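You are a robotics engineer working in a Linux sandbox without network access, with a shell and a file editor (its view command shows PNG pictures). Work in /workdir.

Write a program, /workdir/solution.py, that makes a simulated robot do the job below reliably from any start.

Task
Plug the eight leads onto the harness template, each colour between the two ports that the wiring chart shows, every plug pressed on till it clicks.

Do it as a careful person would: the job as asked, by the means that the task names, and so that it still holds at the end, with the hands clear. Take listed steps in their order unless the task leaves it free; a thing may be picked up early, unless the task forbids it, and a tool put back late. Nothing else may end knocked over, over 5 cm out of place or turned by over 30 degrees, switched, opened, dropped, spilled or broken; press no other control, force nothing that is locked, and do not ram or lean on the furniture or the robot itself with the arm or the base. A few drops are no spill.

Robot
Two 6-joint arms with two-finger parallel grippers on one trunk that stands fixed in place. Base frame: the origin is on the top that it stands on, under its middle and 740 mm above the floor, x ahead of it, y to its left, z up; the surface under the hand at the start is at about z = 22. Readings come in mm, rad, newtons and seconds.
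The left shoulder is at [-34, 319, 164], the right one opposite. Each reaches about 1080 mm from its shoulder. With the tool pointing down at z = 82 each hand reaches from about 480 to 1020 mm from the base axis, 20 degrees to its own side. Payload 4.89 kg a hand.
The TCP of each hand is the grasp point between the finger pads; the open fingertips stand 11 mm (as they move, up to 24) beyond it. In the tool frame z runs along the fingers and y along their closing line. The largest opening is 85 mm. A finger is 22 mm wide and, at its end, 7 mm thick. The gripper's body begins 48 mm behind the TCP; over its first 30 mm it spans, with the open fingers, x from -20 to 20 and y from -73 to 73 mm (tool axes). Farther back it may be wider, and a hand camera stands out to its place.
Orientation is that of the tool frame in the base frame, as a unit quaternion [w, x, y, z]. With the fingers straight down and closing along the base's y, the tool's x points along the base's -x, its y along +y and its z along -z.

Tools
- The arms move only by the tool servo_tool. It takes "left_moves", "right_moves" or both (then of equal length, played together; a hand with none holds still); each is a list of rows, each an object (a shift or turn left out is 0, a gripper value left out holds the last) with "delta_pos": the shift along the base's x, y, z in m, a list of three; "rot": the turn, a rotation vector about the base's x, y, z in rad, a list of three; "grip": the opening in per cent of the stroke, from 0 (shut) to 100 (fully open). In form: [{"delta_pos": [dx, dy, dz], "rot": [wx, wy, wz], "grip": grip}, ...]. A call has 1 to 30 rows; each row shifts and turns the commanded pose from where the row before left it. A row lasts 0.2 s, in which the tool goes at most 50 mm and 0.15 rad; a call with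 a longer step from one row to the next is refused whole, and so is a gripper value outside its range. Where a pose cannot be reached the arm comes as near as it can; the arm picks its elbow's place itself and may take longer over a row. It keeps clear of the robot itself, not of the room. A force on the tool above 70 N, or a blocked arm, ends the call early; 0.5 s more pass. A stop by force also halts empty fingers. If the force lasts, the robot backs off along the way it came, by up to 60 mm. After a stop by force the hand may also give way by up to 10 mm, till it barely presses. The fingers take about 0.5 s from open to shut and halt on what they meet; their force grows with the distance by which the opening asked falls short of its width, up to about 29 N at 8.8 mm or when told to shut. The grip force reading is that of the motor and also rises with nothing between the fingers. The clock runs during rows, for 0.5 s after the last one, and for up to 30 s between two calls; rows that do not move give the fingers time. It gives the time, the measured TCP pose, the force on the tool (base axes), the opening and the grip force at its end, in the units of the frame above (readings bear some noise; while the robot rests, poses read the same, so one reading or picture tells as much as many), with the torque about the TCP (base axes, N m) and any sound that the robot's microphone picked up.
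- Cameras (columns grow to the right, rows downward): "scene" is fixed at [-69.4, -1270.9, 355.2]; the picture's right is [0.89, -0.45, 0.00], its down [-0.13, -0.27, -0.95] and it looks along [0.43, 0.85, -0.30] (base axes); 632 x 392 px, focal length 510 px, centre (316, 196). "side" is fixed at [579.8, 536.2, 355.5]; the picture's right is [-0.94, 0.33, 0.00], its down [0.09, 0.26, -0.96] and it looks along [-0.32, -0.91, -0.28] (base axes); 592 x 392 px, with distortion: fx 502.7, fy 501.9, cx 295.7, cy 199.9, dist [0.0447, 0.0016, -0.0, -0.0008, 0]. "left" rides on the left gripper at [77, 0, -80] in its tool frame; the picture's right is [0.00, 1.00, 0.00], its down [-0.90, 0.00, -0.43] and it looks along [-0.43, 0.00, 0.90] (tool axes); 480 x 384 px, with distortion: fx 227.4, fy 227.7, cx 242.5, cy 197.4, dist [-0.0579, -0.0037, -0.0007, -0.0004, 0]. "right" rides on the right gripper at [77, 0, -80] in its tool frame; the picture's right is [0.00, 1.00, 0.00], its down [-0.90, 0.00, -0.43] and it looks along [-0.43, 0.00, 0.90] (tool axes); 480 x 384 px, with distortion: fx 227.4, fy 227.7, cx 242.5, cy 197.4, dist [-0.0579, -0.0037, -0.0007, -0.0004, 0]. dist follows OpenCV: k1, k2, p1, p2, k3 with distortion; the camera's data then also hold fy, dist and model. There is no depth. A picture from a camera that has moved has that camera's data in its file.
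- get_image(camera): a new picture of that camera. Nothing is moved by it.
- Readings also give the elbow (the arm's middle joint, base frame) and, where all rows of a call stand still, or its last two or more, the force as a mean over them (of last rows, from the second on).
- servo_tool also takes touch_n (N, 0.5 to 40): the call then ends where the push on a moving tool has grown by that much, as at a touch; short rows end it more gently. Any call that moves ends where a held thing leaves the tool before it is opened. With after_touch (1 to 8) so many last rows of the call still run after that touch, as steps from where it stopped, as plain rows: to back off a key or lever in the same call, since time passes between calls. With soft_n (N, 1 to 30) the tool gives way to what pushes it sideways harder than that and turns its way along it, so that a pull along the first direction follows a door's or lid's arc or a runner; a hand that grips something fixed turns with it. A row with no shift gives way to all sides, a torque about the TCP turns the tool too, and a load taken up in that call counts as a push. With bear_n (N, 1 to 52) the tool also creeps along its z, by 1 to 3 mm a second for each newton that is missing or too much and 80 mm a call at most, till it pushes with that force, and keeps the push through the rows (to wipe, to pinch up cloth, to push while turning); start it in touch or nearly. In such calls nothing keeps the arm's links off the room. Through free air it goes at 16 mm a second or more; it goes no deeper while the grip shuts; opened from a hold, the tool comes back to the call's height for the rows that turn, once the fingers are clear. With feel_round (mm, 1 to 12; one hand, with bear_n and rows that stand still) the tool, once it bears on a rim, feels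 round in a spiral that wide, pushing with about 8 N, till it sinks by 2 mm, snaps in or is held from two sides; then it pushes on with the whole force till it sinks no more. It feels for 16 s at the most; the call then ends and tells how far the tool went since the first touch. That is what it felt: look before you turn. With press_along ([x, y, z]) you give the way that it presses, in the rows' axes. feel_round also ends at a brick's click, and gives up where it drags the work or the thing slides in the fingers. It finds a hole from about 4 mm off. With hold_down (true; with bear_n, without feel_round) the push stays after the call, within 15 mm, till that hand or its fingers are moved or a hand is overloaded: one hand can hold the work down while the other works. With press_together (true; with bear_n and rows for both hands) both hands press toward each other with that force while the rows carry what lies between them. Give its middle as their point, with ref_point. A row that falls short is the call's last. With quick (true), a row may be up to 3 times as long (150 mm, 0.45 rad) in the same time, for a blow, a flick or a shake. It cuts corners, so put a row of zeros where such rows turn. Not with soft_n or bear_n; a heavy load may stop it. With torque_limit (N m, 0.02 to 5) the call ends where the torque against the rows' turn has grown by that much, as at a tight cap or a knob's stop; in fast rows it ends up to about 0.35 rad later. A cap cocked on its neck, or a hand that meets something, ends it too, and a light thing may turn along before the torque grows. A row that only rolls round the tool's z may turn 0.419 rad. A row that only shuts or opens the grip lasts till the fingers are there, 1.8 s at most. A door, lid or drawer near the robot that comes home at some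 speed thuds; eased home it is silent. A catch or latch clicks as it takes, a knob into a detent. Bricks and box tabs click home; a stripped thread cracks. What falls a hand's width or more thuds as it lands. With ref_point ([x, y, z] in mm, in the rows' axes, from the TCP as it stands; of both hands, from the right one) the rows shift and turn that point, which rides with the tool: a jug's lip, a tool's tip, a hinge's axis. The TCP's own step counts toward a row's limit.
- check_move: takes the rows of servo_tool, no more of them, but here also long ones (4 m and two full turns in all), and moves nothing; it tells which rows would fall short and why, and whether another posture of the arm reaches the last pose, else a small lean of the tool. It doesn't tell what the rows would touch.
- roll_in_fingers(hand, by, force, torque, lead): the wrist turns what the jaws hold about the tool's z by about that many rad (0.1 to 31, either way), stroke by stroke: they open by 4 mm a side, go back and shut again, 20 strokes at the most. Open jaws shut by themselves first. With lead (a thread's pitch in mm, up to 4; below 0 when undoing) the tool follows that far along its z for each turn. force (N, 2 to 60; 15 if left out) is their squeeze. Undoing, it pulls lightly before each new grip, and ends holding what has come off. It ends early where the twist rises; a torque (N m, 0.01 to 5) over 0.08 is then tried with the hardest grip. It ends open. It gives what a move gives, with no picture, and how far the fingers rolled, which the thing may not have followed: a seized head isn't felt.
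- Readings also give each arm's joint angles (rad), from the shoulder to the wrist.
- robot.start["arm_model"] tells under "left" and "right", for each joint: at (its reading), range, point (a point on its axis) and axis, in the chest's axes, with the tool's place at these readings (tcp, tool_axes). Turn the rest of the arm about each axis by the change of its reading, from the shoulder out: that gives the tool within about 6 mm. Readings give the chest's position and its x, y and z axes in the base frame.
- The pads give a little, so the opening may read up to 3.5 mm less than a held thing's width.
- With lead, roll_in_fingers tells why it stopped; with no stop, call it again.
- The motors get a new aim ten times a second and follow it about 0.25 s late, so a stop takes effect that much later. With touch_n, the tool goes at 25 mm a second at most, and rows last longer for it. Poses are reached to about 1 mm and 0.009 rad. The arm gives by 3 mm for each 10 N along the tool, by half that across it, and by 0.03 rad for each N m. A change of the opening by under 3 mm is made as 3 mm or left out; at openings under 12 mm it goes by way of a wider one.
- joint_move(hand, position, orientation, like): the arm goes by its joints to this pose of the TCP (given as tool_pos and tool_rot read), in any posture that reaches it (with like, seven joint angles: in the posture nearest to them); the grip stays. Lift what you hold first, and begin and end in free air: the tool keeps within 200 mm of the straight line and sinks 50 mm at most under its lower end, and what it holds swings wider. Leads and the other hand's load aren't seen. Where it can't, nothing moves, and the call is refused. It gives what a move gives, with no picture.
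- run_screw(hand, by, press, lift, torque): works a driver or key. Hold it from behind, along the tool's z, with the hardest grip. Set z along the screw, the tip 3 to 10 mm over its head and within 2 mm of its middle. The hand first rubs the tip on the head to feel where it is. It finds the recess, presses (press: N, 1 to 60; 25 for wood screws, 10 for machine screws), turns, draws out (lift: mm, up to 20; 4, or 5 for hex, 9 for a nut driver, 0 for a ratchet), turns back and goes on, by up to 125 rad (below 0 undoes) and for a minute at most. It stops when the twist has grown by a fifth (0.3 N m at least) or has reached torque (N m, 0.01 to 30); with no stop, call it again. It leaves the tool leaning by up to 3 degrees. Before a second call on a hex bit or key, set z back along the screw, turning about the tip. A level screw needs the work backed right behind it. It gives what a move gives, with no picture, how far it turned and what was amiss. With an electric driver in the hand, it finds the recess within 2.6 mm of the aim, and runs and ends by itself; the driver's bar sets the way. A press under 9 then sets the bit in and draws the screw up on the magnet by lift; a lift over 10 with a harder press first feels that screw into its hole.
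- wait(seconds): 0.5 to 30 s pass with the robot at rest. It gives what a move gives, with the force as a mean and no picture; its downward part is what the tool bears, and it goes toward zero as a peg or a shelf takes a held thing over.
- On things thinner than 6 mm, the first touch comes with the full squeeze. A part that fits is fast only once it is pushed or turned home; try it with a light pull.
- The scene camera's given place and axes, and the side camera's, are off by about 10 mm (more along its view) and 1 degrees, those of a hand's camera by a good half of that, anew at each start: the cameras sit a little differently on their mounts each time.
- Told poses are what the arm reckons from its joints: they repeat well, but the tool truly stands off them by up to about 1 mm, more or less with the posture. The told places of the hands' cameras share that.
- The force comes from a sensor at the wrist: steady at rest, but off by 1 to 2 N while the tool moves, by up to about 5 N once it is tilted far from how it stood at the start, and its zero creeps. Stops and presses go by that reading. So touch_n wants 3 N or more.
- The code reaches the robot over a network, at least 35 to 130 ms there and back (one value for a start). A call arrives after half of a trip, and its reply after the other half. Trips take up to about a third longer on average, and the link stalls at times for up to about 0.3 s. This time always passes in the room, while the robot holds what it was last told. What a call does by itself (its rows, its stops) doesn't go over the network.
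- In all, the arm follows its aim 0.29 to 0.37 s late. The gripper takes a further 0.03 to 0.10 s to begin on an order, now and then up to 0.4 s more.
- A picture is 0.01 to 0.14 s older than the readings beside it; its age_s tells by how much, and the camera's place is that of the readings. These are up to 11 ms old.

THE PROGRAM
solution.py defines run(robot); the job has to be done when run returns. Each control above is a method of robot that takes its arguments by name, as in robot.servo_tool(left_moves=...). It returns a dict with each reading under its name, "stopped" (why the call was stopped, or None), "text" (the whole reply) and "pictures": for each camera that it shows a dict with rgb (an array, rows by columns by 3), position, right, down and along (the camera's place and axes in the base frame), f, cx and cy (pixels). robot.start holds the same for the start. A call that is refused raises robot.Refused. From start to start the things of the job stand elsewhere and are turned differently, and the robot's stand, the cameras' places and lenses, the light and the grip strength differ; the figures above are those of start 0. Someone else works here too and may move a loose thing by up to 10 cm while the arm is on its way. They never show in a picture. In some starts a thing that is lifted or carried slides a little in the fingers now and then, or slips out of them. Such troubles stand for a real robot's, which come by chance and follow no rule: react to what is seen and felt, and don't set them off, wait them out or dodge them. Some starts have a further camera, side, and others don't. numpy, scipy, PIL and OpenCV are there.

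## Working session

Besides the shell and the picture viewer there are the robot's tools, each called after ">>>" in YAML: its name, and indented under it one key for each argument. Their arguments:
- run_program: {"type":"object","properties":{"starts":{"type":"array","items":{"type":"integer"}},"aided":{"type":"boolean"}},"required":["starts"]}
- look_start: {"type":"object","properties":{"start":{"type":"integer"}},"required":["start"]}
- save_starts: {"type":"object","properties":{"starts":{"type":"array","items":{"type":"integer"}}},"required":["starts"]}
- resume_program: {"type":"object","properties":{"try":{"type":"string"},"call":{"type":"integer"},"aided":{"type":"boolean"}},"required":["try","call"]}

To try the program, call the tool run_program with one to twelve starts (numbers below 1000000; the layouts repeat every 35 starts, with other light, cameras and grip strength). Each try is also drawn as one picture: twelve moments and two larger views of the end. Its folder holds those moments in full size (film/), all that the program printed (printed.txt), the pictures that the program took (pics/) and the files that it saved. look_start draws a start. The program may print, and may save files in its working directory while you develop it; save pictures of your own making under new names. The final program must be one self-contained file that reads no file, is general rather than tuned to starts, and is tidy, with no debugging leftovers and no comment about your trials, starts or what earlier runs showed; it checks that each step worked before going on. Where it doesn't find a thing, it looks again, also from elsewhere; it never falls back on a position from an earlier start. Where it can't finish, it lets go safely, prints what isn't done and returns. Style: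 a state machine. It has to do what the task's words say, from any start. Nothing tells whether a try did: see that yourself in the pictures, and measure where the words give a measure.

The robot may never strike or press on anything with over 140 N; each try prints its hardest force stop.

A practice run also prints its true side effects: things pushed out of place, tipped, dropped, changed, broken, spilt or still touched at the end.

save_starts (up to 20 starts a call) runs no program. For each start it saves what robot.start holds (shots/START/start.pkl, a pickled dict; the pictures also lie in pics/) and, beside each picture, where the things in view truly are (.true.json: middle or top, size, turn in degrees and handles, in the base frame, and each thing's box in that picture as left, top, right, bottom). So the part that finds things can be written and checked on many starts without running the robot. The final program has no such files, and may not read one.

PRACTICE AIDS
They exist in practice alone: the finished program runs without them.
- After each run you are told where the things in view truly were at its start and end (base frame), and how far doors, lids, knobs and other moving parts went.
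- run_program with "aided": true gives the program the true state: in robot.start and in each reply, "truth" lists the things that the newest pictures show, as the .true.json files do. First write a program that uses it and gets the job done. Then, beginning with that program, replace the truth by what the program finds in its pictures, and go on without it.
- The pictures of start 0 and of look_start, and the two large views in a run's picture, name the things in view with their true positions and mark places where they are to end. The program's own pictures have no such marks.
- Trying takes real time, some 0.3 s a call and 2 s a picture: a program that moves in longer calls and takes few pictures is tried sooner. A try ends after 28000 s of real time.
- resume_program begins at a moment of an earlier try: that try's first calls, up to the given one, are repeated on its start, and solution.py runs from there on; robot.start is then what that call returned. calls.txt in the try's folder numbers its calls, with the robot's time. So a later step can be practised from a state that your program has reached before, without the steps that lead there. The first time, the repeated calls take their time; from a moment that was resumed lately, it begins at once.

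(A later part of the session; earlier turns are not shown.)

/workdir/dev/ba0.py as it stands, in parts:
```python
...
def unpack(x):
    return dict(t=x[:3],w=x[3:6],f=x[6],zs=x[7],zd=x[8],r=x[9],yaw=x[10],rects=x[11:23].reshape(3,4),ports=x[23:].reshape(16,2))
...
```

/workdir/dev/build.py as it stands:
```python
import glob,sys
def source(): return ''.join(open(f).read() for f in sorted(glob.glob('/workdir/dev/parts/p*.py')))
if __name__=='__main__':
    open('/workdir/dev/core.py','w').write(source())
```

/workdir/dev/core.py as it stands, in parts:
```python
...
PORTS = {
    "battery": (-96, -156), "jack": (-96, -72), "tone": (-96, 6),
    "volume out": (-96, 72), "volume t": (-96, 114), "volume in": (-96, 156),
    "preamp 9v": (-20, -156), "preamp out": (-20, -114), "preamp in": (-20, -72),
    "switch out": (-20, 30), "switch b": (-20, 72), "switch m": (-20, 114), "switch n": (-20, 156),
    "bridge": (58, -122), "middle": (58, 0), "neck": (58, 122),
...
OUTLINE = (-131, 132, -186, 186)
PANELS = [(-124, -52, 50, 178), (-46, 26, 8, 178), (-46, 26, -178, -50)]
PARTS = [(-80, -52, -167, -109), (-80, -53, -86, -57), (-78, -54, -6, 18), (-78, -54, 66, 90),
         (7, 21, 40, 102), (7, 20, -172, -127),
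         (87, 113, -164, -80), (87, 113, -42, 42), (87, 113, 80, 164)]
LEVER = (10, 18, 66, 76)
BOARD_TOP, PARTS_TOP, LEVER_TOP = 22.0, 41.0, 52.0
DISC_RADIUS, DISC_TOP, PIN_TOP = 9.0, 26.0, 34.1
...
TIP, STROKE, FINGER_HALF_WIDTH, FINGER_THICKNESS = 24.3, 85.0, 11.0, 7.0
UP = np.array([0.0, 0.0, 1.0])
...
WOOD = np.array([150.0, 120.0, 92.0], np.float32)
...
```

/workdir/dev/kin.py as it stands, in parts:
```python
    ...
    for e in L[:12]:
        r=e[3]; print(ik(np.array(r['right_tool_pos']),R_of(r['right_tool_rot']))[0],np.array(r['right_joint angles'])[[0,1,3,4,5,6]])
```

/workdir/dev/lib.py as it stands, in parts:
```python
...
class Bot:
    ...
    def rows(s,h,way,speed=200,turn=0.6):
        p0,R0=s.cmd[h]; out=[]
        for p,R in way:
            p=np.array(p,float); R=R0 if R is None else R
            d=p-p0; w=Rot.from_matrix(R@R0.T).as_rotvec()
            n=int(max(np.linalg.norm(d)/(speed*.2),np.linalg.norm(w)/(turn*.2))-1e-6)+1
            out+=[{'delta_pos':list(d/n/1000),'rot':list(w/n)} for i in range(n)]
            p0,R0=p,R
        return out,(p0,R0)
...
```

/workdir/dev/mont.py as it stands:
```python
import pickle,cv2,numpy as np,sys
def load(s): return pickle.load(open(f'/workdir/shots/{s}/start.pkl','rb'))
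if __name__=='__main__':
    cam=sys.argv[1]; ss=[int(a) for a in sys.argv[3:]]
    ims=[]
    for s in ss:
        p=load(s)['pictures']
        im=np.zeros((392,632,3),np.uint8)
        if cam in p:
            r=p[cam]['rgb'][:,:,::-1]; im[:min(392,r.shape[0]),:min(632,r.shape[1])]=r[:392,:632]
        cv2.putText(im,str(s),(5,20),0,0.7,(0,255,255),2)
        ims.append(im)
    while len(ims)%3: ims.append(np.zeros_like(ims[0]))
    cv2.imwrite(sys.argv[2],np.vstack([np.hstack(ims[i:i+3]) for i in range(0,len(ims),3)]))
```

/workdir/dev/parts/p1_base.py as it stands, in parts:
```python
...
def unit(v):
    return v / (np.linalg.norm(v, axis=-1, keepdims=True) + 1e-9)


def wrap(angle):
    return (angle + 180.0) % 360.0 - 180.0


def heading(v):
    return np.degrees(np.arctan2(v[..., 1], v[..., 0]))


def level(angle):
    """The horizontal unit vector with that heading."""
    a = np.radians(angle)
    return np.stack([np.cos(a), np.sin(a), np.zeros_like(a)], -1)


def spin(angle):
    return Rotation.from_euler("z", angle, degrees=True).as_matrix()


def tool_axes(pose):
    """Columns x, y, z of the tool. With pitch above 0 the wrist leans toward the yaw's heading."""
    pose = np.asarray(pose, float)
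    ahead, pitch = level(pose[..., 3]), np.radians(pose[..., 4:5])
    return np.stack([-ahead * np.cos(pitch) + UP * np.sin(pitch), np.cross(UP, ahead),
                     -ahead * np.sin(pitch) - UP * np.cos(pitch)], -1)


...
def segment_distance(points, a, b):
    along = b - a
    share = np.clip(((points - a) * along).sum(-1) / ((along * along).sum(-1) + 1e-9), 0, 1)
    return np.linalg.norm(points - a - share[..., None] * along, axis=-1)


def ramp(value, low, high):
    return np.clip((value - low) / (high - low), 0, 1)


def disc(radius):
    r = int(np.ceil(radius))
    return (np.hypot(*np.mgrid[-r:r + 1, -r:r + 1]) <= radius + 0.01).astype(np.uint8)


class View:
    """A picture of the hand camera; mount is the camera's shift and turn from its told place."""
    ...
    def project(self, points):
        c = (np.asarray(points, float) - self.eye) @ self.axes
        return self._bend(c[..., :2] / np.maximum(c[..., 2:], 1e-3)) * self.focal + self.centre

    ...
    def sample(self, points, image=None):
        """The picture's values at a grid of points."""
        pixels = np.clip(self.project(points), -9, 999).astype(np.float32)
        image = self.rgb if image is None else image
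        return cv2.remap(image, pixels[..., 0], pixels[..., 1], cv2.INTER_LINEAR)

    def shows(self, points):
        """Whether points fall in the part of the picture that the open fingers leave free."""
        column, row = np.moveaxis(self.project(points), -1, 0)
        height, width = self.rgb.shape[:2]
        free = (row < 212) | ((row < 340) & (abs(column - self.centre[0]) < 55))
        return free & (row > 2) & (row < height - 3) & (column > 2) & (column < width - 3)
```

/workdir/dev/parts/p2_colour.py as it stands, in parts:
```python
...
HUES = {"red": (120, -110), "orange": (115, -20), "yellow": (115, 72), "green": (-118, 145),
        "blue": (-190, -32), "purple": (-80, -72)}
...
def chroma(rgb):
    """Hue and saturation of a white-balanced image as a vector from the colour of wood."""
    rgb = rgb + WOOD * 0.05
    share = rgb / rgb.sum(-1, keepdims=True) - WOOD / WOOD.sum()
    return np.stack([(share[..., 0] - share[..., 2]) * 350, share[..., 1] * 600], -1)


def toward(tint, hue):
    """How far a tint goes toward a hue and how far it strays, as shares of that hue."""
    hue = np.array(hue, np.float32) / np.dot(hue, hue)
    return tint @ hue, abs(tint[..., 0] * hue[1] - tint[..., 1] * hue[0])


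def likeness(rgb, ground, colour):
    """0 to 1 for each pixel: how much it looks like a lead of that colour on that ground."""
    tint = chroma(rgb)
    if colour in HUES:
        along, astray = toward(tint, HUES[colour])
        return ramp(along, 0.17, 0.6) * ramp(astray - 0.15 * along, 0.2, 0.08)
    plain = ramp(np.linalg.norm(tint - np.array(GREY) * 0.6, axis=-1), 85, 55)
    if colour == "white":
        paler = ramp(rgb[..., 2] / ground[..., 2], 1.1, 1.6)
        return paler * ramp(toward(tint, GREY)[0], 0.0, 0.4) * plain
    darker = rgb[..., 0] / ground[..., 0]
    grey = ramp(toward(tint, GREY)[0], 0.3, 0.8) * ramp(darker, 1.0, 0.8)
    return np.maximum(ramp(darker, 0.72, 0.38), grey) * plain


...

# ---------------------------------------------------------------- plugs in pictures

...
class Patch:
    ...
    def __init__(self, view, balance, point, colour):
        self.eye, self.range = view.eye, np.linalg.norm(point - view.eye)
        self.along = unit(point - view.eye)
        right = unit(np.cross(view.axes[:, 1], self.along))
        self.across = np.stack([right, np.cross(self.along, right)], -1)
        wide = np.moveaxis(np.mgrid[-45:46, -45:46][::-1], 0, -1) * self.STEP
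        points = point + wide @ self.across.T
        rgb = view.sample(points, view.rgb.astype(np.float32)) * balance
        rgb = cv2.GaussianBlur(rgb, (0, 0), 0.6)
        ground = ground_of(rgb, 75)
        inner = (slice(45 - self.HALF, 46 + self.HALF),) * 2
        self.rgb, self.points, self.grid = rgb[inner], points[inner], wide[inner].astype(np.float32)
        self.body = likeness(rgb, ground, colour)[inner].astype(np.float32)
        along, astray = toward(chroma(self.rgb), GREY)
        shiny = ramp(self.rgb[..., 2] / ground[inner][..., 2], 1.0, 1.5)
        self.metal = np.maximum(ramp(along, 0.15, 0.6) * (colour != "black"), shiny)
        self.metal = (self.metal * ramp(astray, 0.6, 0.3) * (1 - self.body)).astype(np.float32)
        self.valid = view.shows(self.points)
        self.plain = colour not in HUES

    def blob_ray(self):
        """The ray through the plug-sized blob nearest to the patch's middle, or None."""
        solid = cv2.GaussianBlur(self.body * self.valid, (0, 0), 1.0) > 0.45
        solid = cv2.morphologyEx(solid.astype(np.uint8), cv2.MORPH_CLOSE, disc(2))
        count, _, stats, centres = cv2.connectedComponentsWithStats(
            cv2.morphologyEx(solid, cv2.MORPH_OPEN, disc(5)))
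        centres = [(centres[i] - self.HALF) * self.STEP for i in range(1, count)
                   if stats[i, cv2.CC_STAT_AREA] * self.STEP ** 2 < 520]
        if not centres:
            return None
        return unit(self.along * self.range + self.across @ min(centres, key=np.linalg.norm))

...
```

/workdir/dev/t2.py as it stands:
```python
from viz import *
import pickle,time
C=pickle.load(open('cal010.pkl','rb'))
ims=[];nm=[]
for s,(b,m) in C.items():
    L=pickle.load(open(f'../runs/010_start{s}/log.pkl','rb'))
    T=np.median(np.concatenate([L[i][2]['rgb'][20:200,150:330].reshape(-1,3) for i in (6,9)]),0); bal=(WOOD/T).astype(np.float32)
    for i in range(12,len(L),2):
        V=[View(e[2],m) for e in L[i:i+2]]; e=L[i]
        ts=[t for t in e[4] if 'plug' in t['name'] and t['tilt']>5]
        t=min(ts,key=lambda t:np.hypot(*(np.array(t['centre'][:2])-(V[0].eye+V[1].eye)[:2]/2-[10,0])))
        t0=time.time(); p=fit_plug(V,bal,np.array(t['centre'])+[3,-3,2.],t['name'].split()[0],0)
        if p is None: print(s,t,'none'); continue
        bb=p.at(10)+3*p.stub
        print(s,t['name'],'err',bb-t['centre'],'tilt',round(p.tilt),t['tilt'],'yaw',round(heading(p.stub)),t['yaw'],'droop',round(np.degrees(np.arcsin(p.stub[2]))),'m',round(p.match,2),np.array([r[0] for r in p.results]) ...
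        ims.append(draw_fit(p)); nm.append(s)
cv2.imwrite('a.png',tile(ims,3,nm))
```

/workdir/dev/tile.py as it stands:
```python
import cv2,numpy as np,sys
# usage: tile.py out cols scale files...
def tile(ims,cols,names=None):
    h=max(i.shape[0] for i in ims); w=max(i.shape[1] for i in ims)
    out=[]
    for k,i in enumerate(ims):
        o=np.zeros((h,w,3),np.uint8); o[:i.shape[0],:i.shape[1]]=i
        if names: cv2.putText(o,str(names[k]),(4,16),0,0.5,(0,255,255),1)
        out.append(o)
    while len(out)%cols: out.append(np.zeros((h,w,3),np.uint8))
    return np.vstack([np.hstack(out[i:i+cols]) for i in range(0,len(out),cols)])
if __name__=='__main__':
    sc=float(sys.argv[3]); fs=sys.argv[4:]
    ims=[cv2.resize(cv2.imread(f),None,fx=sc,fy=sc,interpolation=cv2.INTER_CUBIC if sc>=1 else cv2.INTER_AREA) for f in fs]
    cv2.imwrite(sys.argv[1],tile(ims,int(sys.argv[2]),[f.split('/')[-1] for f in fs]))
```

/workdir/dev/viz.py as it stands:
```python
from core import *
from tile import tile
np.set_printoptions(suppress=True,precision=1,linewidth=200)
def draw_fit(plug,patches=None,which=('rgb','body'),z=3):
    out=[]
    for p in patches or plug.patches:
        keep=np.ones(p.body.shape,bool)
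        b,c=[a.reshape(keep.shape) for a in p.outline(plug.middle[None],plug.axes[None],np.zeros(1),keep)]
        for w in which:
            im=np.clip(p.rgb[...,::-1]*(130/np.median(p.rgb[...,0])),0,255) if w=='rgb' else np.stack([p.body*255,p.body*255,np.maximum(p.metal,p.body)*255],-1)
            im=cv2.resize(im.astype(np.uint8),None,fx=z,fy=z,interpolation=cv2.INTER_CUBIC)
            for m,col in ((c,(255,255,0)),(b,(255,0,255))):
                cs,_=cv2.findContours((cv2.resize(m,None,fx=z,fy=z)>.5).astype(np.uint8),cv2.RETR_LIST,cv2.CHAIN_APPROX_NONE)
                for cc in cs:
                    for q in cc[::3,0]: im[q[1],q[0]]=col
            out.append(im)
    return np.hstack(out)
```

View /workdir/dev/a.png

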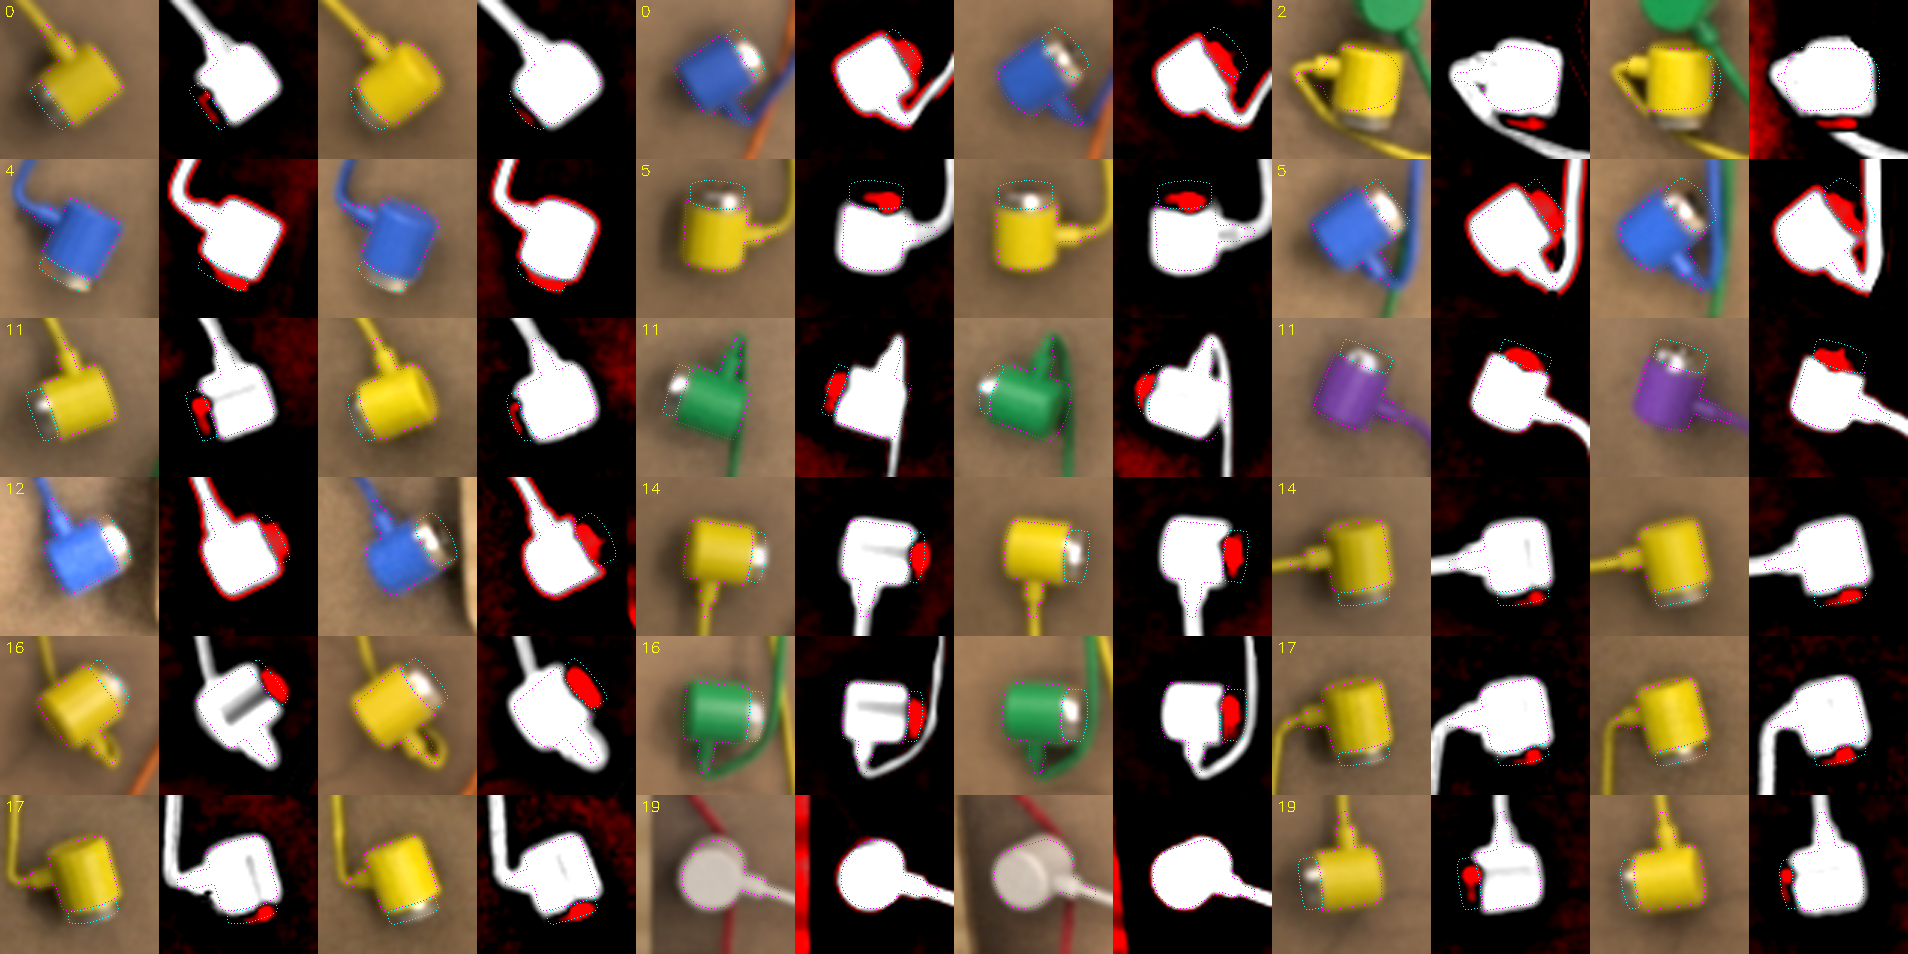

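```bash
cd /workdir/dev/parts; python - <<'E'
s=open('p2_colour.py').read()
s=s.replace('''def likeness(rgb, ground, colour):
    """0 to 1 for each pixel: how much it looks like a lead of that colour on that ground."""
    tint = chroma(rgb)
    if colour in HUES:
        along, astray = toward(tint, HUES[colour])
        return ramp(along, 0.17, 0.6) * ramp(astray - 0.15 * along, 0.2, 0.08)
''','''def likeness(rgb, ground, colour, close=False):
    """0 to 1 for each pixel: how much it looks like a lead of that colour on that ground."""
    tint = chroma(rgb)
    if colour in HUES:
        along, astray = toward(tint, HUES[colour])
        along = along * ramp(astray - 0.15 * along, 0.25, 0.1)
        if not close:
            return ramp(along, 0.15, 0.6)
        brightness = np.clip(rgb.sum(-1) / ground.sum(-1), 0.75, 1.5)
        full = np.clip(np.percentile(along, 97), 0.6, 1.3)
        return ramp(np.minimum(along / full, 1 - (1 - along / full) * brightness), 0.2, 0.75)
''')
s=s.replace('''        self.body = likeness(rgb, ground, colour)[inner].astype(np.float32)
''','''        body = likeness(rgb, ground, colour, close=True)[inner].astype(np.float32)
        self.body = cv2.morphologyEx(body, cv2.MORPH_CLOSE, disc(1.5))
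''')
s=s.replace("self.STEP ** 2 < 520]","self.STEP ** 2 < 620]")
open('p2_colour.py','w').write(s)
E
cat > p3_board.py <<'E'

# ---------------------------------------------------------------- the template in pictures

def on_board(board, points):
    """Points of the template's frame in the base frame; board is [x, y, z, yaw]."""
    return np.asarray(points, float) @ spin(board[3]).T + board[:3]


def box_grid(box, step):
    """Level points all over a box (x from, x to, y from, y to), rows along x."""
    x, y = np.meshgrid(np.arange(box[0], box[1], step), np.arange(box[2], box[3], step), indexing="ij")
    return np.stack([x, y, np.zeros_like(x)], -1).astype(float)


def in_box(points, box):
    x, y = points[..., 0], points[..., 1]
    return (x >= box[0]) & (x <= box[1]) & (y >= box[2]) & (y <= box[3])


def spot_board(view):
    """The template's rough place from its pattern of green panels, or None."""
    step = 4.0
    grid = box_grid((0, 760, -900, 150), step) + UP * BOARD_TOP
    rgb = view.sample(grid).astype(np.float32)
    green = np.where(rgb[..., 1] > rgb[..., 0] * 1.25, 1.0, -0.5) * view.shows(grid)
    around, best = box_grid((-220, 221, -220, 221), step), (0.0, None)
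    for yaw in np.arange(-45, 46, 2.0):
        local = around @ spin(yaw)
        pattern = np.any([in_box(local, p) for p in PANELS], 0) * 1.5 - in_box(local, OUTLINE) * 0.5
        score = cv2.filter2D(green, -1, pattern, borderType=cv2.BORDER_CONSTANT) / (pattern > 0).sum()
        if score.max() > best[0]:
            best = score.max(), np.r_[grid[np.unravel_index(score.argmax(), score.shape)], yaw]
    return best[1] if best[0] > 0.6 else None


def board_edges():
    """Points on the edges of the panels and port discs, their outward normals, and which are discs."""
    rows = []
    for x0, x1, y0, y1 in PANELS:
        for s in np.linspace(0.08, 0.92, 14):
            x, y = x0 + (x1 - x0) * s, y0 + (y1 - y0) * s
            rows += [(x, y0, 0, 0, -1, 0), (x, y1, 0, 0, 1, 0), (x0, y, 0, -1, 0, 0), (x1, y, 0, 1, 0, 0)]
    for port in PORTS.values():
        for out in level(np.arange(0, 360, 18.0)):
            rows.append(np.r_[port + out[:2] * DISC_RADIUS, DISC_TOP - BOARD_TOP, out])
    rows = np.array(rows, float)
    return rows[:, :3], rows[:, 3:], rows[:, 2] > 0


EDGE_POINTS, EDGE_NORMALS, EDGE_ON_DISC = board_edges()


def find_edges(view, board, reach, usable):
    """Where the picture has the template's edges, searched that many mm to both sides."""
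    points, normals = on_board(board, EDGE_POINTS), EDGE_NORMALS @ spin(board[3]).T
    pixels = view.project(points)
    across = unit(view.project(points + 0.5 * np.cross(normals, UP)) - pixels)[:, ::-1] * [1, -1]
    scale = 2 * ((view.project(points + 0.5 * normals) - pixels) * across).sum(1)
    across *= np.sign(scale)[:, None]
    offsets = np.linspace(-1, 1, 41) * (np.maximum(reach * abs(scale), 2) + 2)[:, None]
    line = np.moveaxis(pixels[:, None] + offsets[..., None] * across[:, None], -1, 0)[::-1]
    red, blue = (map_coordinates(view.rgb[..., c].astype(float), line, order=1) for c in (0, 2))
    spacing = offsets[:, 1] - offsets[:, 0]
    slope = gaussian_filter1d(np.where(EDGE_ON_DISC[:, None], -blue, red), 2, axis=1, order=1) / spacing[:, None]
    each, peak = np.arange(len(points)), slope[:, 4:-4].argmax(1) + 4
    before, here, after = (slope[each, peak + k] for k in (-1, 0, 1))
    found = offsets[each, peak] + spacing * 0.5 * (before - after) / np.minimum(before - 2 * here + after, -1e-6)
    facing = ((points - view.eye) * normals).sum(1)
    good = (here > 6) & (peak > 4) & (peak < 36) & view.shows(points) & usable
    good &= ((points - view.eye) @ view.axes[:, 2] > 30)
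    good &= ~EDGE_ON_DISC | ((facing > -10) & (facing < 0.45 * (view.eye[2] - DISC_TOP)))
    return good, (pixels + found[:, None] * across)[good], across[good]


def fit_board(pictures, unpack, start, prior, reaches, usable=True):
    """Fits numbers that unpack to (board, mount) to the template's edges; gives them and the count that fit."""
    x = np.array(start, float)
    for reach in reaches:
        board, mount = unpack(x)
        edges = [find_edges(View(p, mount), board, reach, usable) for p in pictures]

        def residuals(x):
            board, mount = unpack(x)
            points = on_board(board, EDGE_POINTS)
            return np.concatenate([((View(p, mount).project(points[good]) - pixels) * across).sum(1)
                                   for p, (good, pixels, across) in zip(pictures, edges)] + [prior(x)])
        result = least_squares(residuals, x, loss="soft_l1" if reach > 4 else "cauchy", f_scale=0.4,
                               x_scale="jac", max_nfev=25)
        x = result.x
    return x, int((abs(result.fun) < 0.5).sum())

E
cat > p4_arm.py <<'E'

# ---------------------------------------------------------------- the arm and the room

UPPER_ARM, FOREARM, WRIST_SIDE, WRIST_LINK, WRIST_BACK = 425.0, 392.0, 133.5, 100.0, 242.0
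CAMERA = np.array([77.0, 0.0, -80.0 - TIP])


def hand_points(opening):
    """Points over the hand's surface, in tool axes from the fingertips."""
    inner = opening / 2
    outer = inner + FINGER_THICKNESS
    rings = [(0, 11, inner), (0, 11, outer), (-8, 11, outer), (-18, 11, outer + 2), (-28, 11, outer + 6),
             (-38, 12, outer + 12), (-52, 18, max(outer + 26, 48)), (-72, 20, 64 + opening / 9),
             (-100, 22, 64 + opening / 9)]
    points = [(x * half, side * y, z) for z, half, y in rings for side in (-1, 1) for x in (-1, -0.5, 0, 0.5, 1)]
    points += [(x * 21, y, -72) for x in (-1, 1) for y in (-35, 0, 35)]
    points += [(*(out[:2] * r), z) for z, r in ((-100, 36), (-140, 48), (-190, 42), (-235, 46))
               for out in level(np.arange(0, 360, 45.0))]
    points += [CAMERA + (x, y, z) for x, z in ((-13, -4), (15, 9), (26, -16), (0, -28)) for y in (-16, 16)]
    return np.array(points, float)


class Arm:
    """Joint angles of the right arm at poses, and how far it then stays from itself."""

    def __init__(self, start):
        model = start["arm_model"]["right"]
        self.shoulder = np.array(start["chest position"], float) + model["point"][0]
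        self.limits = np.array(model["range"], float)[[0, 1, 3, 4, 5, 6]]

    def bearing(self, point):
        """The yaw at which the last joint is about in the middle of its range."""
        away = point[..., :2] - self.shoulder[:2]
        side = WRIST_SIDE / np.maximum(np.linalg.norm(away, axis=-1), 240)
        return heading(away) - np.degrees(np.arcsin(side))

    def solve(self, poses):
        """Gives the joints' least margin (rad), the least margin to the arm itself, and the wrist's balls."""
        axes, tips = tool_axes(poses), poses[:, :3] - self.shoulder
        tool_x, tool_y, tool_z = np.moveaxis(axes, -1, 0)
        wrist = tips - (WRIST_BACK + TIP) * tool_z
        radius = np.linalg.norm(wrist[:, :2], axis=1)
        first = np.radians(heading(wrist)) - np.arcsin(WRIST_SIDE / np.maximum(radius, WRIST_SIDE))
        out = level(np.degrees(first))
        side = np.cross(UP, out)
        link = unit(np.cross(tool_z, side))
        knuckle = wrist - WRIST_LINK * link
        x, z = (knuckle * out).sum(1), knuckle[:, 2]
        bend = np.clip((x * x + z * z - UPPER_ARM ** 2 - FOREARM ** 2) / (2 * UPPER_ARM * FOREARM), -1, 1)
        third = np.arccos(bend)
        second = np.pi / 2 - np.arctan2(z, x) - np.arctan2(FOREARM * np.sin(third), UPPER_ARM + FOREARM * bend)
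        fourth = np.arctan2(link[:, 2], (link * out).sum(1)) + second + third
        fifth = np.arccos(np.clip((tool_z * side).sum(1), -1, 1))
        nominal = np.degrees(first) - poses[:, 3]
        sixth = np.degrees(np.arctan2((link * tool_y).sum(1), -(link * tool_x).sum(1)))
        joints = np.stack([first, second, third, fourth, fifth, np.radians(nominal + wrap(sixth - nominal))], 1)
        slack = np.minimum(joints - self.limits[:, 0], self.limits[:, 1] - joints).min(1)
        slack = np.minimum(slack, np.minimum(np.sin(fifth) - 0.4, (radius - 165) / 100))

        joint = 138 * side
        elbow = joint + UPPER_ARM * (out * np.sin(second)[:, None] + UP * np.cos(second)[:, None])
        local = np.array([(0, s * y, z) for s in (-1, 1) for y, z in ((48, -24), (60, -59), (60, -89))]
                         + [(82, 0, -115), (0, 0, -114), (0, 0, -170), (0, 0, -229)], float)
        balls = np.stack([knuckle, knuckle - 60 * side, knuckle - 127 * side], 1)
        parts = np.concatenate([tips[:, None] + local @ np.swapaxes(axes, 1, 2), balls], 1)
        sizes = np.array([42] * 6 + [42, 85, 85, 85] + [90] * 3)
        gaps = [segment_distance(parts, a[:, None], b[:, None]) - sizes - r for a, b, r in (
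            (0 * joint - UP * self.shoulder[2], 0 * joint, 62), (0 * joint, joint, 60), (joint, elbow, 55))]
        gaps.append(segment_distance(parts[:, :10], (elbow - 131 * side)[:, None], balls[:, 2:]) - sizes[:10] - 34)
        return slack, np.hstack(gaps).min(1), np.concatenate([wrist[:, None], balls], 1) + self.shoulder


class Room:
    """What stands on the bench, as maps of the distance to things of a few heights."""
    BOX, STEP = (-60, 800, -1000, 320), 1.5

    def __init__(self):
        self.grid = box_grid(self.BOX, self.STEP)
        self.layers, self.planes = {}, []

    def cells(self, points):
        index = np.rint((points[..., :2] - (self.BOX[0], self.BOX[2])) / self.STEP).astype(int)
        return tuple(np.clip(index[..., k], 0, self.grid.shape[k] - 1) for k in (0, 1))

    def distances(self, mask):
        far = cv2.distanceTransform((~mask).astype(np.uint8), cv2.DIST_L2, 5) * self.STEP
        return np.minimum(far - self.STEP / 2, 500)

    def put(self, name, top, mask):
        self.layers[name] = top, self.distances(mask)

    def put_posts(self, name, top, radius, places):
        mask = np.zeros(self.grid.shape[:2], bool)
        if len(places):
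            mask[self.cells(np.array(places))] = True
        self.layers[name] = top, self.distances(mask) + self.STEP / 2 - radius

    def put_board(self, board):
        local = (self.grid - board[:3]) @ spin(board[3])
        self.put("board", BOARD_TOP, in_box(local, OUTLINE))
        self.put("parts", PARTS_TOP, np.any([in_box(local, p) for p in PARTS], 0))
        self.put("lever", LEVER_TOP, in_box(local, LEVER))

    def gap(self, points, skip=()):
        """Distance of points from the nearest thing; below 0 inside one. The bench itself is left out."""
        cells, gap = self.cells(points), np.full(points.shape[:-1], 300.0)
        for name, (top, layer) in self.layers.items():
            if name not in skip:
                beside, above = layer[cells], points[..., 2] - top
                gap = np.minimum(gap, np.where((beside > 0) & (above > 0), np.hypot(beside, above),
                                               np.maximum(beside, above)))
        for solid in self.planes:
            gap = np.minimum(gap, np.max([points @ normal - offset for normal, offset in solid], 0))
        return gap


class Stuck(Exception):
    """A step did not go as planned; the state machine looks again and goes on."""


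class Hand:
    """Moves the right hand along ways that are checked against the arm and the room."""

    def __init__(self, robot):
        self.robot, self.reply = robot, robot.start
        self.arm, self.room = Arm(robot.start), Room()
        self.mount, self.opening, self.heard = np.zeros(6), STROKE, ""
        self.pose = np.zeros(5)
        self.pose[3] = self.arm.bearing(np.array(self.reply["right_tool_pos"], float))
        self.follow()

    def measured(self):
        w, x, y, z = self.reply["right_tool_rot"]
        axes = Rotation.from_quat([x, y, z, w]).as_matrix()
        return np.array(self.reply["right_tool_pos"], float) + TIP * axes[:, 2], axes

    def follow(self):
        """Takes the measured pose for the commanded one, as the robot does after a stop."""
        tip, self.axes = self.measured()
        yaw = self.pose[3] + wrap(heading(self.axes[:, 1]) - 90 - self.pose[3])
        self.pose = np.r_[tip, yaw, np.degrees(np.arctan2(self.axes[2, 0], -self.axes[2, 2]))]

    @property
    def force(self):
        return np.array(self.reply.get("right_mean force", self.reply["right_contact_force"]), float)

    @property
    def width(self):
        return self.reply["right_opening"]

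    def margin(self, poses, opening, skip=()):
        """The room (mm) left around the hand and arm at each pose; below 0 the pose is not to be taken."""
        poses = np.atleast_2d(poses)
        slack, own, balls = self.arm.solve(poses)
        local = hand_points(opening)
        points = poses[:, None, :3] + local @ np.swapaxes(tool_axes(poses), 1, 2)
        allowance = np.clip(-local[:, 2] * 0.06 - 1, 0, 8)
        bench = np.where(local[:, 2] < -20, points[..., 2], 300 * points[..., 2])
        gap = np.minimum(self.room.gap(points, skip), bench) - allowance
        wrist = np.minimum(self.room.gap(balls, skip), balls[..., 2]) - 68
        return np.min([gap.min(1), wrist.min(1), own, (slack - 0.06) * 100], 0)

    def steps(self, way, speed=240.0, rate=40.0):
        """The poses of the rows that follow a way at that many mm/s and degrees/s."""
        poses = []
        for a, b in zip(way, way[1:]):
            angle = np.hypot(*(b - a)[3:])
            travel = np.linalg.norm((b - a)[:3]) + np.radians(angle) * TIP
            poses += list(np.linspace(a, b, int(max(travel / speed, angle / rate) / 0.2) + 2)[1:])
        return np.array(poses)

    def send(self, rows, **options):
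        self.reply = self.robot.servo_tool(right_moves=rows, **options)
        self.heard += "".join(line for line in self.reply["text"].splitlines() if "heard" in line)
        if self.reply["stopped"] or "bear_n" in options:
            self.follow()
        return self.reply["stopped"]

    def move(self, *way, speed=240.0, rate=40.0, opening=None, rest=0, **options):
        """Follows the way unchecked. Only a touch that was asked for may stop it; tells whether one did."""
        poses = self.steps([self.pose] + [np.array(p, float) for p in way], speed, rate)
        for part in np.array_split(poses, -(-len(poses) // 27)):
            rows = []
            for pose in part:
                axes = tool_axes(pose)
                shift = pose[:3] - self.pose[:3] - TIP * (axes - self.axes)[:, 2]
                rows.append({"delta_pos": list(shift / 1000),
                             "rot": list(Rotation.from_matrix(axes @ self.axes.T).as_rotvec())})
                self.pose, self.axes = pose, axes
            if opening is not None:
                rows[0]["grip"], self.opening, opening = 100 * opening / STROKE, opening, None
            stopped = self.send(rows + [{}] * rest * np.array_equal(self.pose, poses[-1]), **options)
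            if stopped and "touch_n" in options:
                return True
            if stopped:
                raise Stuck(stopped)
        return False

    def grip(self, opening):
        self.opening = opening
        self.send([{"grip": 100 * opening / STROKE}])

    def look(self):
        return View(self.robot.get_image(camera="right")["pictures"]["right"], self.mount)

    def route(self, goal, opening, lowest=70.0, allowed=None):
        """The shortest clear way to a pose by up, across and down, by way of one more pose if need be."""
        here, ways = self.pose, []
        middle = (here + goal) / 2
        outward = unit((middle[:3] - self.arm.shoulder) * [1, 1, 0])
        for height in (lowest, lowest + 30, lowest + 80, lowest + 150):
            a, b = (np.r_[p[:2], max(p[2], height), p[3:]] for p in (here, goal))
            ways.append([a, b])
            for out, pitch in itertools.product((0, 40, 90, 160, -60), (middle[4], 0, 25)):
                via = np.r_[(a + b)[:3] / 2 + out * outward, middle[3], pitch]
                ways += [[a, via, b], [a, np.r_[via[:3], a[3], pitch], np.r_[via[:3], b[3], pitch], b]]
        for out, pitch in itertools.product((40, 90, 160), (0, 25)):
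            a, b = (np.r_[p[:3] + out * unit((p[:3] - self.arm.shoulder) * [1, 1, 0]), p[3:]] for p in (here, goal))
            a[2], b[2] = max(a[2], lowest), max(b[2], lowest)
            ways.append([a, np.r_[a[:4], pitch], np.r_[b[:4], pitch], b])
        ways = [self.steps([here] + way + [goal], 60, 25) for way in ways], ways
        ends = self.margin([here, goal], opening)
        for poses, way in sorted(zip(*ways), key=lambda pair: len(pair[0])):
            near = [np.linalg.norm(poses[:, :3] - p[:3], axis=1) + np.hypot(*(poses - p)[:, 3:].T) for p in (here, goal)]
            need = np.minimum(5, np.minimum(ends[0] - 1 + near[0] / 12, ends[1] - 1 + near[1] / 12))
            if (self.margin(poses, opening) >= need).all() and (allowed is None or allowed(poses)):
                return [p for p, before in zip(way + [goal], [here] + way) if abs(p - before).max() > 1e-6] or [goal]
        raise Stuck("no clear way")

    def travel(self, goal, opening=None, lowest=70.0, allowed=None, **options):
        width = max(self.width, opening or 0)
        self.move(*self.route(np.array(goal, float), width, lowest, allowed), opening=opening, **options)

E
cd ..; python build.py; python t2.py | cut -c1-150; cat > t3.py <<'E'
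from viz import *
import pickle,time
from mont import load
D=sum([pickle.load(open(f'../runs/011_start{s}/cm.pkl','rb')) for s in (0,4,5,7)],[])
A=Arm(load(0))
P=np.array([np.r_[p,y,pi] for p,y,pi,t in D]); P[:,:3]+=TIP*tool_axes(P)[:,:,2]; Y=np.array(['every row' in t[3] for t in D])
sl,own,_=A.solve(P)
print('bad accepted',np.sort(own[~Y&(sl>.06)])[-6:],'good rejected',(own[Y]<0).sum(),(sl[Y]<.06).sum(),Y.sum())
C=pickle.load(open('cal010.pkl','rb'))
for s,(b,m) in C.items():
    L=pickle.load(open(f'../runs/010_start{s}/log.pkl','rb')); t0=time.time()
    b0=spot_board(View(L[0][2]))
    x,n=fit_board([e[2] for e in L[:5]],lambda x:(x[:4],x[4:]),np.r_[b0,np.zeros(6)],lambda x:np.r_[x[4:7]/20,(x[2]-22)*.3],(12,9,7,5,3,2,1.5))
    print(s,b0,x[:7],b,m[:3],n,round(time.time()-t0,1))
E
python t3.py
```

```text
0 yellow plug err [0.8 1.6 0.3] tilt 92 90 yaw -142 -143.0 droop -1 m 0.93 [ 89.  86.  77. 140. 171. 177. 141.] 0.41
0 blue plug err [-0.3  2.9  1.8] tilt 97 91 yaw 35 32.0 droop -11 m 0.8 [279. 373. 189. 320. 288. 285. 287.] 0.39
2 yellow plug err [-2.   1.5  0.6] tilt 34 90 yaw -82 -96.0 droop -32 m 0.86 [190. 261. 223. 199. 349. 223. 319.] 0.39
4 blue plug err [-1.6 -1.2  0.5] tilt 95 91 yaw -115 -113.0 droop -12 m 0.87 [221. 149. 136. 251. 214. 291. 214.] 0.35
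5 yellow plug err [ 1.8 -0.3 -0.1] tilt 93 91 yaw 87 85.0 droop -17 m 0.88 [176. 221. 111. 217. 255. 177. 205.] 0.41
5 blue plug err [ 2.   1.2 -0.3] tilt 91 90 yaw 40 37.0 droop 8 m 0.68 [497. 512. 375. 542. 487. 470. 488.] 0.44
11 yellow plug err [-2.1  0.7 -0.7] tilt 94 90 yaw -158 -159.0 droop -3 m 0.91 [136. 154.  92. 171. 196.  91. 174.] 0.39
11 green plug err [-1.8  1.9 -0.4] tilt 76 85 yaw 164 162.0 droop -7 m 0.88 [183. 357. 139. 272. 287. 244. 248.] 0.37
11 purple plug err [-2.1  2.   0.1] tilt 89 90 yaw 70 68.0 droop 6 m 0.91 [158. 156.  82. 155. 247. 260. 159.] 0.41
12 blue plug err [0.  2.  2.2] tilt 97 91 yaw -151 -152.0 droop -9 m 0.85 [246. 409. 134. 233. 293. 256. 233.] 0.38
14 yellow plug err [ 1.8 -0.1 -1.1] tilt 93 90 yaw -6 -7.0 droop 6 m 0.9 [211. 317. 102. 231. 204. 245. 204.] 0.33
14 yellow plug err [ 2.1 -0.7  0.8] tilt 99 90 yaw -80 -80.0 droop 7 m 0.93 [116. 154.  79. 200. 249.  80. 155.] 0.52
16 yellow plug err [-1.3  2.7 -2.5] tilt 4 81 yaw -145 -134.0 droop -2 m 0.88 [149. 212. 287. 172. 341. 274. 410.] 0.32
16 yellow plug err [ 2.   1.9 -2.7] tilt 91 77 yaw 41 32.0 droop 34 m 0.76 [303. 376. 373. 289. 461. 383. 477.] 0.4
16 green plug err [ 1.3  1.7 -0.1] tilt 96 90 yaw -2 -4.0 droop -4 m 0.75 [387. 433. 282. 411. 378. 361. 361.] 0.37
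17 yellow plug err [ 1.6 -0.9  1.2] tilt 100 91 yaw -77 -79.0 droop -7 m 0.91 [154. 162.  96. 199. 218. 272. 175.] 0.37
17 yellow plug err [ 1.1 -0.8  0.5] tilt 97 91 yaw -72 -72.0 droop -17 m 0.83 [219. 203. 191. 277. 281. 293. 265.] 0.47
19 white plug err [ 1.6  1.8 -0.6] tilt 14 16 yaw 75 76.0 droop 14 m 0.92 [ 82. 201. 210. 195. 196. 203. 195.] 0.26
19 yellow plug err [ 1.8  1.3 -1.1] tilt 92 90 yaw -173 -173.0 droop -7 m 0.92 [154. 286.  90. 175. 204. 232. 177.] 0.44
bad accepted [ 2.2  2.4  2.4  8.8  9.3 70. ] good rejected 19 0 375
0 [ 368. -388.   22.    1.] [ 371.  -383.3   22.7   -0.     4.     1.3   -1.9] [ 371.  -383.4   22.9   -0. ] [ 3.9  1.2 -2.2] 1048 0.6
1 [ 316. -392.   22.   -1.] [ 319.9 -386.    22.3    0.     3.     2.7   -1.6] [ 319.9 -386.    22.3    0. ] [ 3.1  2.7 -1.6] 1034 0.5
2 [ 368. -392.   22.    1.] [ 370.7 -383.1   23.1   -0.     9.4    0.7    9.9] [ 370.7 -383.1   23.2   -0. ] [9.4 0.7 9.7] 1055 0.6
4 [ 320. -388.   22.   -1.] [ 319.4 -385.9   22.4    0.1    1.1   -3.2   -2.9] [ 319.4 -385.8   22.4    0.1] [ 1.1 -3.1 -2.9] 1040 0.5
5 [ 376. -392.   22.   -1.] [ 372.2 -385.4   22.1   -0.1    5.2   -8.4  -15.5] [ 372.2 -385.4   22.1   -0. ] [  5.2  -8.4 -15.6] 1128 0.5
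7 [ 368. -392.   22.   -1.] [ 371.9 -386.6   22.2   -0.1   -1.5    1.2    1.3] [ 371.9 -386.6   22.2   -0.1] [-1.5  1.2  1.2] 1078 0.5
11 [ 364. -392.   22.   -1.] [ 368.9 -384.5   22.    -0.1    6.3    5.7   -7.9] [ 368.9 -384.5   22.1   -0.1] [ 6.2  5.7 -8. ] 1142 0.5
12 [ 364. -392.   22.   -1.] [ 371.5 -383.8   22.8   -0.1    2.6    4.2    3.1] [ 371.6 -383.8   22.9   -0.1] [2.5 4.2 2.9] 1031 0.5
14 [ 320. -388.   22.   -1.] [ 322.1 -385.7   21.8    0.     3.6    2.3   -5.1] [ 322.1 -385.7   21.8    0. ] [ 3.6  2.3 -5.1] 1039 0.5
16 [ 364. -384.   22.   -1.] [ 371.5 -384.4   22.1    0.1   -4.     2.9   -4.8] [ 371.5 -384.3   22.     0.1] [-4.   2.8 -4.8] 1108 0.5
17 [ 328. -396.   22.    1.] [ 322.1 -385.9   22.4   -0.    10.7   -4.4   -6.5] [ 322.1 -385.9   22.4   -0. ] [10.7 -4.3 -6.5] 1026 0.5
19 [ 368. -392.   22.    1.] [ 371.6 -384.3   22.    -0.     4.8    3.4   -3.4] [ 371.6 -384.3   22.1   -0. ] [ 4.7  3.4 -3.5] 1107 0.5
```

```bash
cd /workdir/dev; cat > t4.py <<'E'
from viz import *
import pickle,time
W={'red':('battery','preamp 9v'),'black':('jack','preamp out'),'orange':('preamp in','volume out'),'purple':('tone','volume t'),'green':('switch out','volume in'),'blue':('bridge','switch b'),'yellow':('middle','switch m'),'white':('neck','switch n')}
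C=pickle.load(open('cal010.pkl','rb'))
def pts(x,uv):
    R=spin(x[2]); up=R@np.array([np.cos(np.radians(x[3])),0,np.sin(np.radians(x[3]))])
    uv=np.asarray(uv,float)
    return np.r_[x[:2],0]+(uv[...,:1]*x[4]+x[5])*up+uv[...,1:]*x[6]*R[:,1]
ims=[]
for s,(b,m) in C.items():
    L=pickle.load(open(f'../runs/010_start{s}/log.pkl','rb'))
    T=np.median(np.concatenate([L[i][2]['rgb'][20:200,150:330].reshape(-1,3) for i in (6,9)]),0); bal=(WOOD/T).astype(np.float32)
    V=[View(L[i][2],m) for i in (5,0,1,2,3,8,11)]
    cents=[]
    for v in V:
        rgb=v.rgb*bal; d={}
        for c in HUES:
            a=likeness(rgb,rgb,c)>.7
            dt=cv2.distanceTransform(a.astype(np.uint8),cv2.DIST_L2,5)
            n,l,st,ce=cv2.connectedComponentsWithStats(((dt>3.6)&(dt>.8*cv2.dilate(dt,disc(14)))).astype(np.uint8)); d[c]=ce[1:]
        cents.append(d)
    def res(x,n,lim):
        r=[]
        for v,d in zip(V[:n],cents):
            for c in HUES:
                for p in W[c]:
                    u=v.project(pts(x,PORTS[p]))
                    if len(d[c])==0: r+=[0,0]; continue
                    e=d[c]-u; e=e[np.linalg.norm(e,axis=1).argmin()]; r+=list(e/np.sqrt(1+(e@e)/lim**2))
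        return np.array(r)
    x=np.array([b[0]+160,b[1],0,60,1,130,1.])
    for n,lim in((1,30),(2,15),(7,6),(7,2)): x=least_squares(res,x,args=(n,lim),x_scale='jac').x
    print(s,(x-np.r_[b[:2],0,0,0,0,0]).round(2).tolist(),(np.abs(res(x,7,2))<1).sum())
    g=box_grid((-150,230,-230,230),1.); g[...,0]-=0
    if len(ims)<4: ims.append(V[0].sample(pts(x,g[...,:2]))[::-1,::-1,::-1].copy())
cv2.imwrite('a.png',tile(ims,4))
E
python t4.py
```

```text
0 [-175.07, 1.97, 0.66, 60.53, 0.18, 311.66, 0.18] 96
1 [158.72, -0.01, 0.14, 60.18, 1.0, 142.69, 1.04] 123
2 [172.75, -0.03, 0.02, 60.3, 1.0, 144.16, 1.04] 108
4 [148.2, 12.24, -3.21, 60.05, 1.0, 142.59, 1.04] 129
5 [173.7, -10.0, -1.22, 59.9, 0.99, 142.0, 1.04] 116
7 [154.37, 2.6, -3.19, 60.44, 1.0, 142.88, 1.04] 107
11 [149.91, 9.93, -5.6, 60.29, 1.0, 141.84, 1.04] 110
12 [-173.37, -1.17, 1.38, 60.38, 0.17, 312.67, 0.18] 97
14 [160.74, 8.79, 1.21, 60.05, 1.0, 142.18, 1.04] 121
16 [175.17, -12.36, 0.47, 59.98, 1.0, 142.4, 1.04] 110
17 [169.61, -3.48, -0.13, 60.32, 1.0, 142.74, 1.04] 121
19 [-174.12, 11.59, -2.92, 60.54, 0.17, 313.94, 0.18] 87
```

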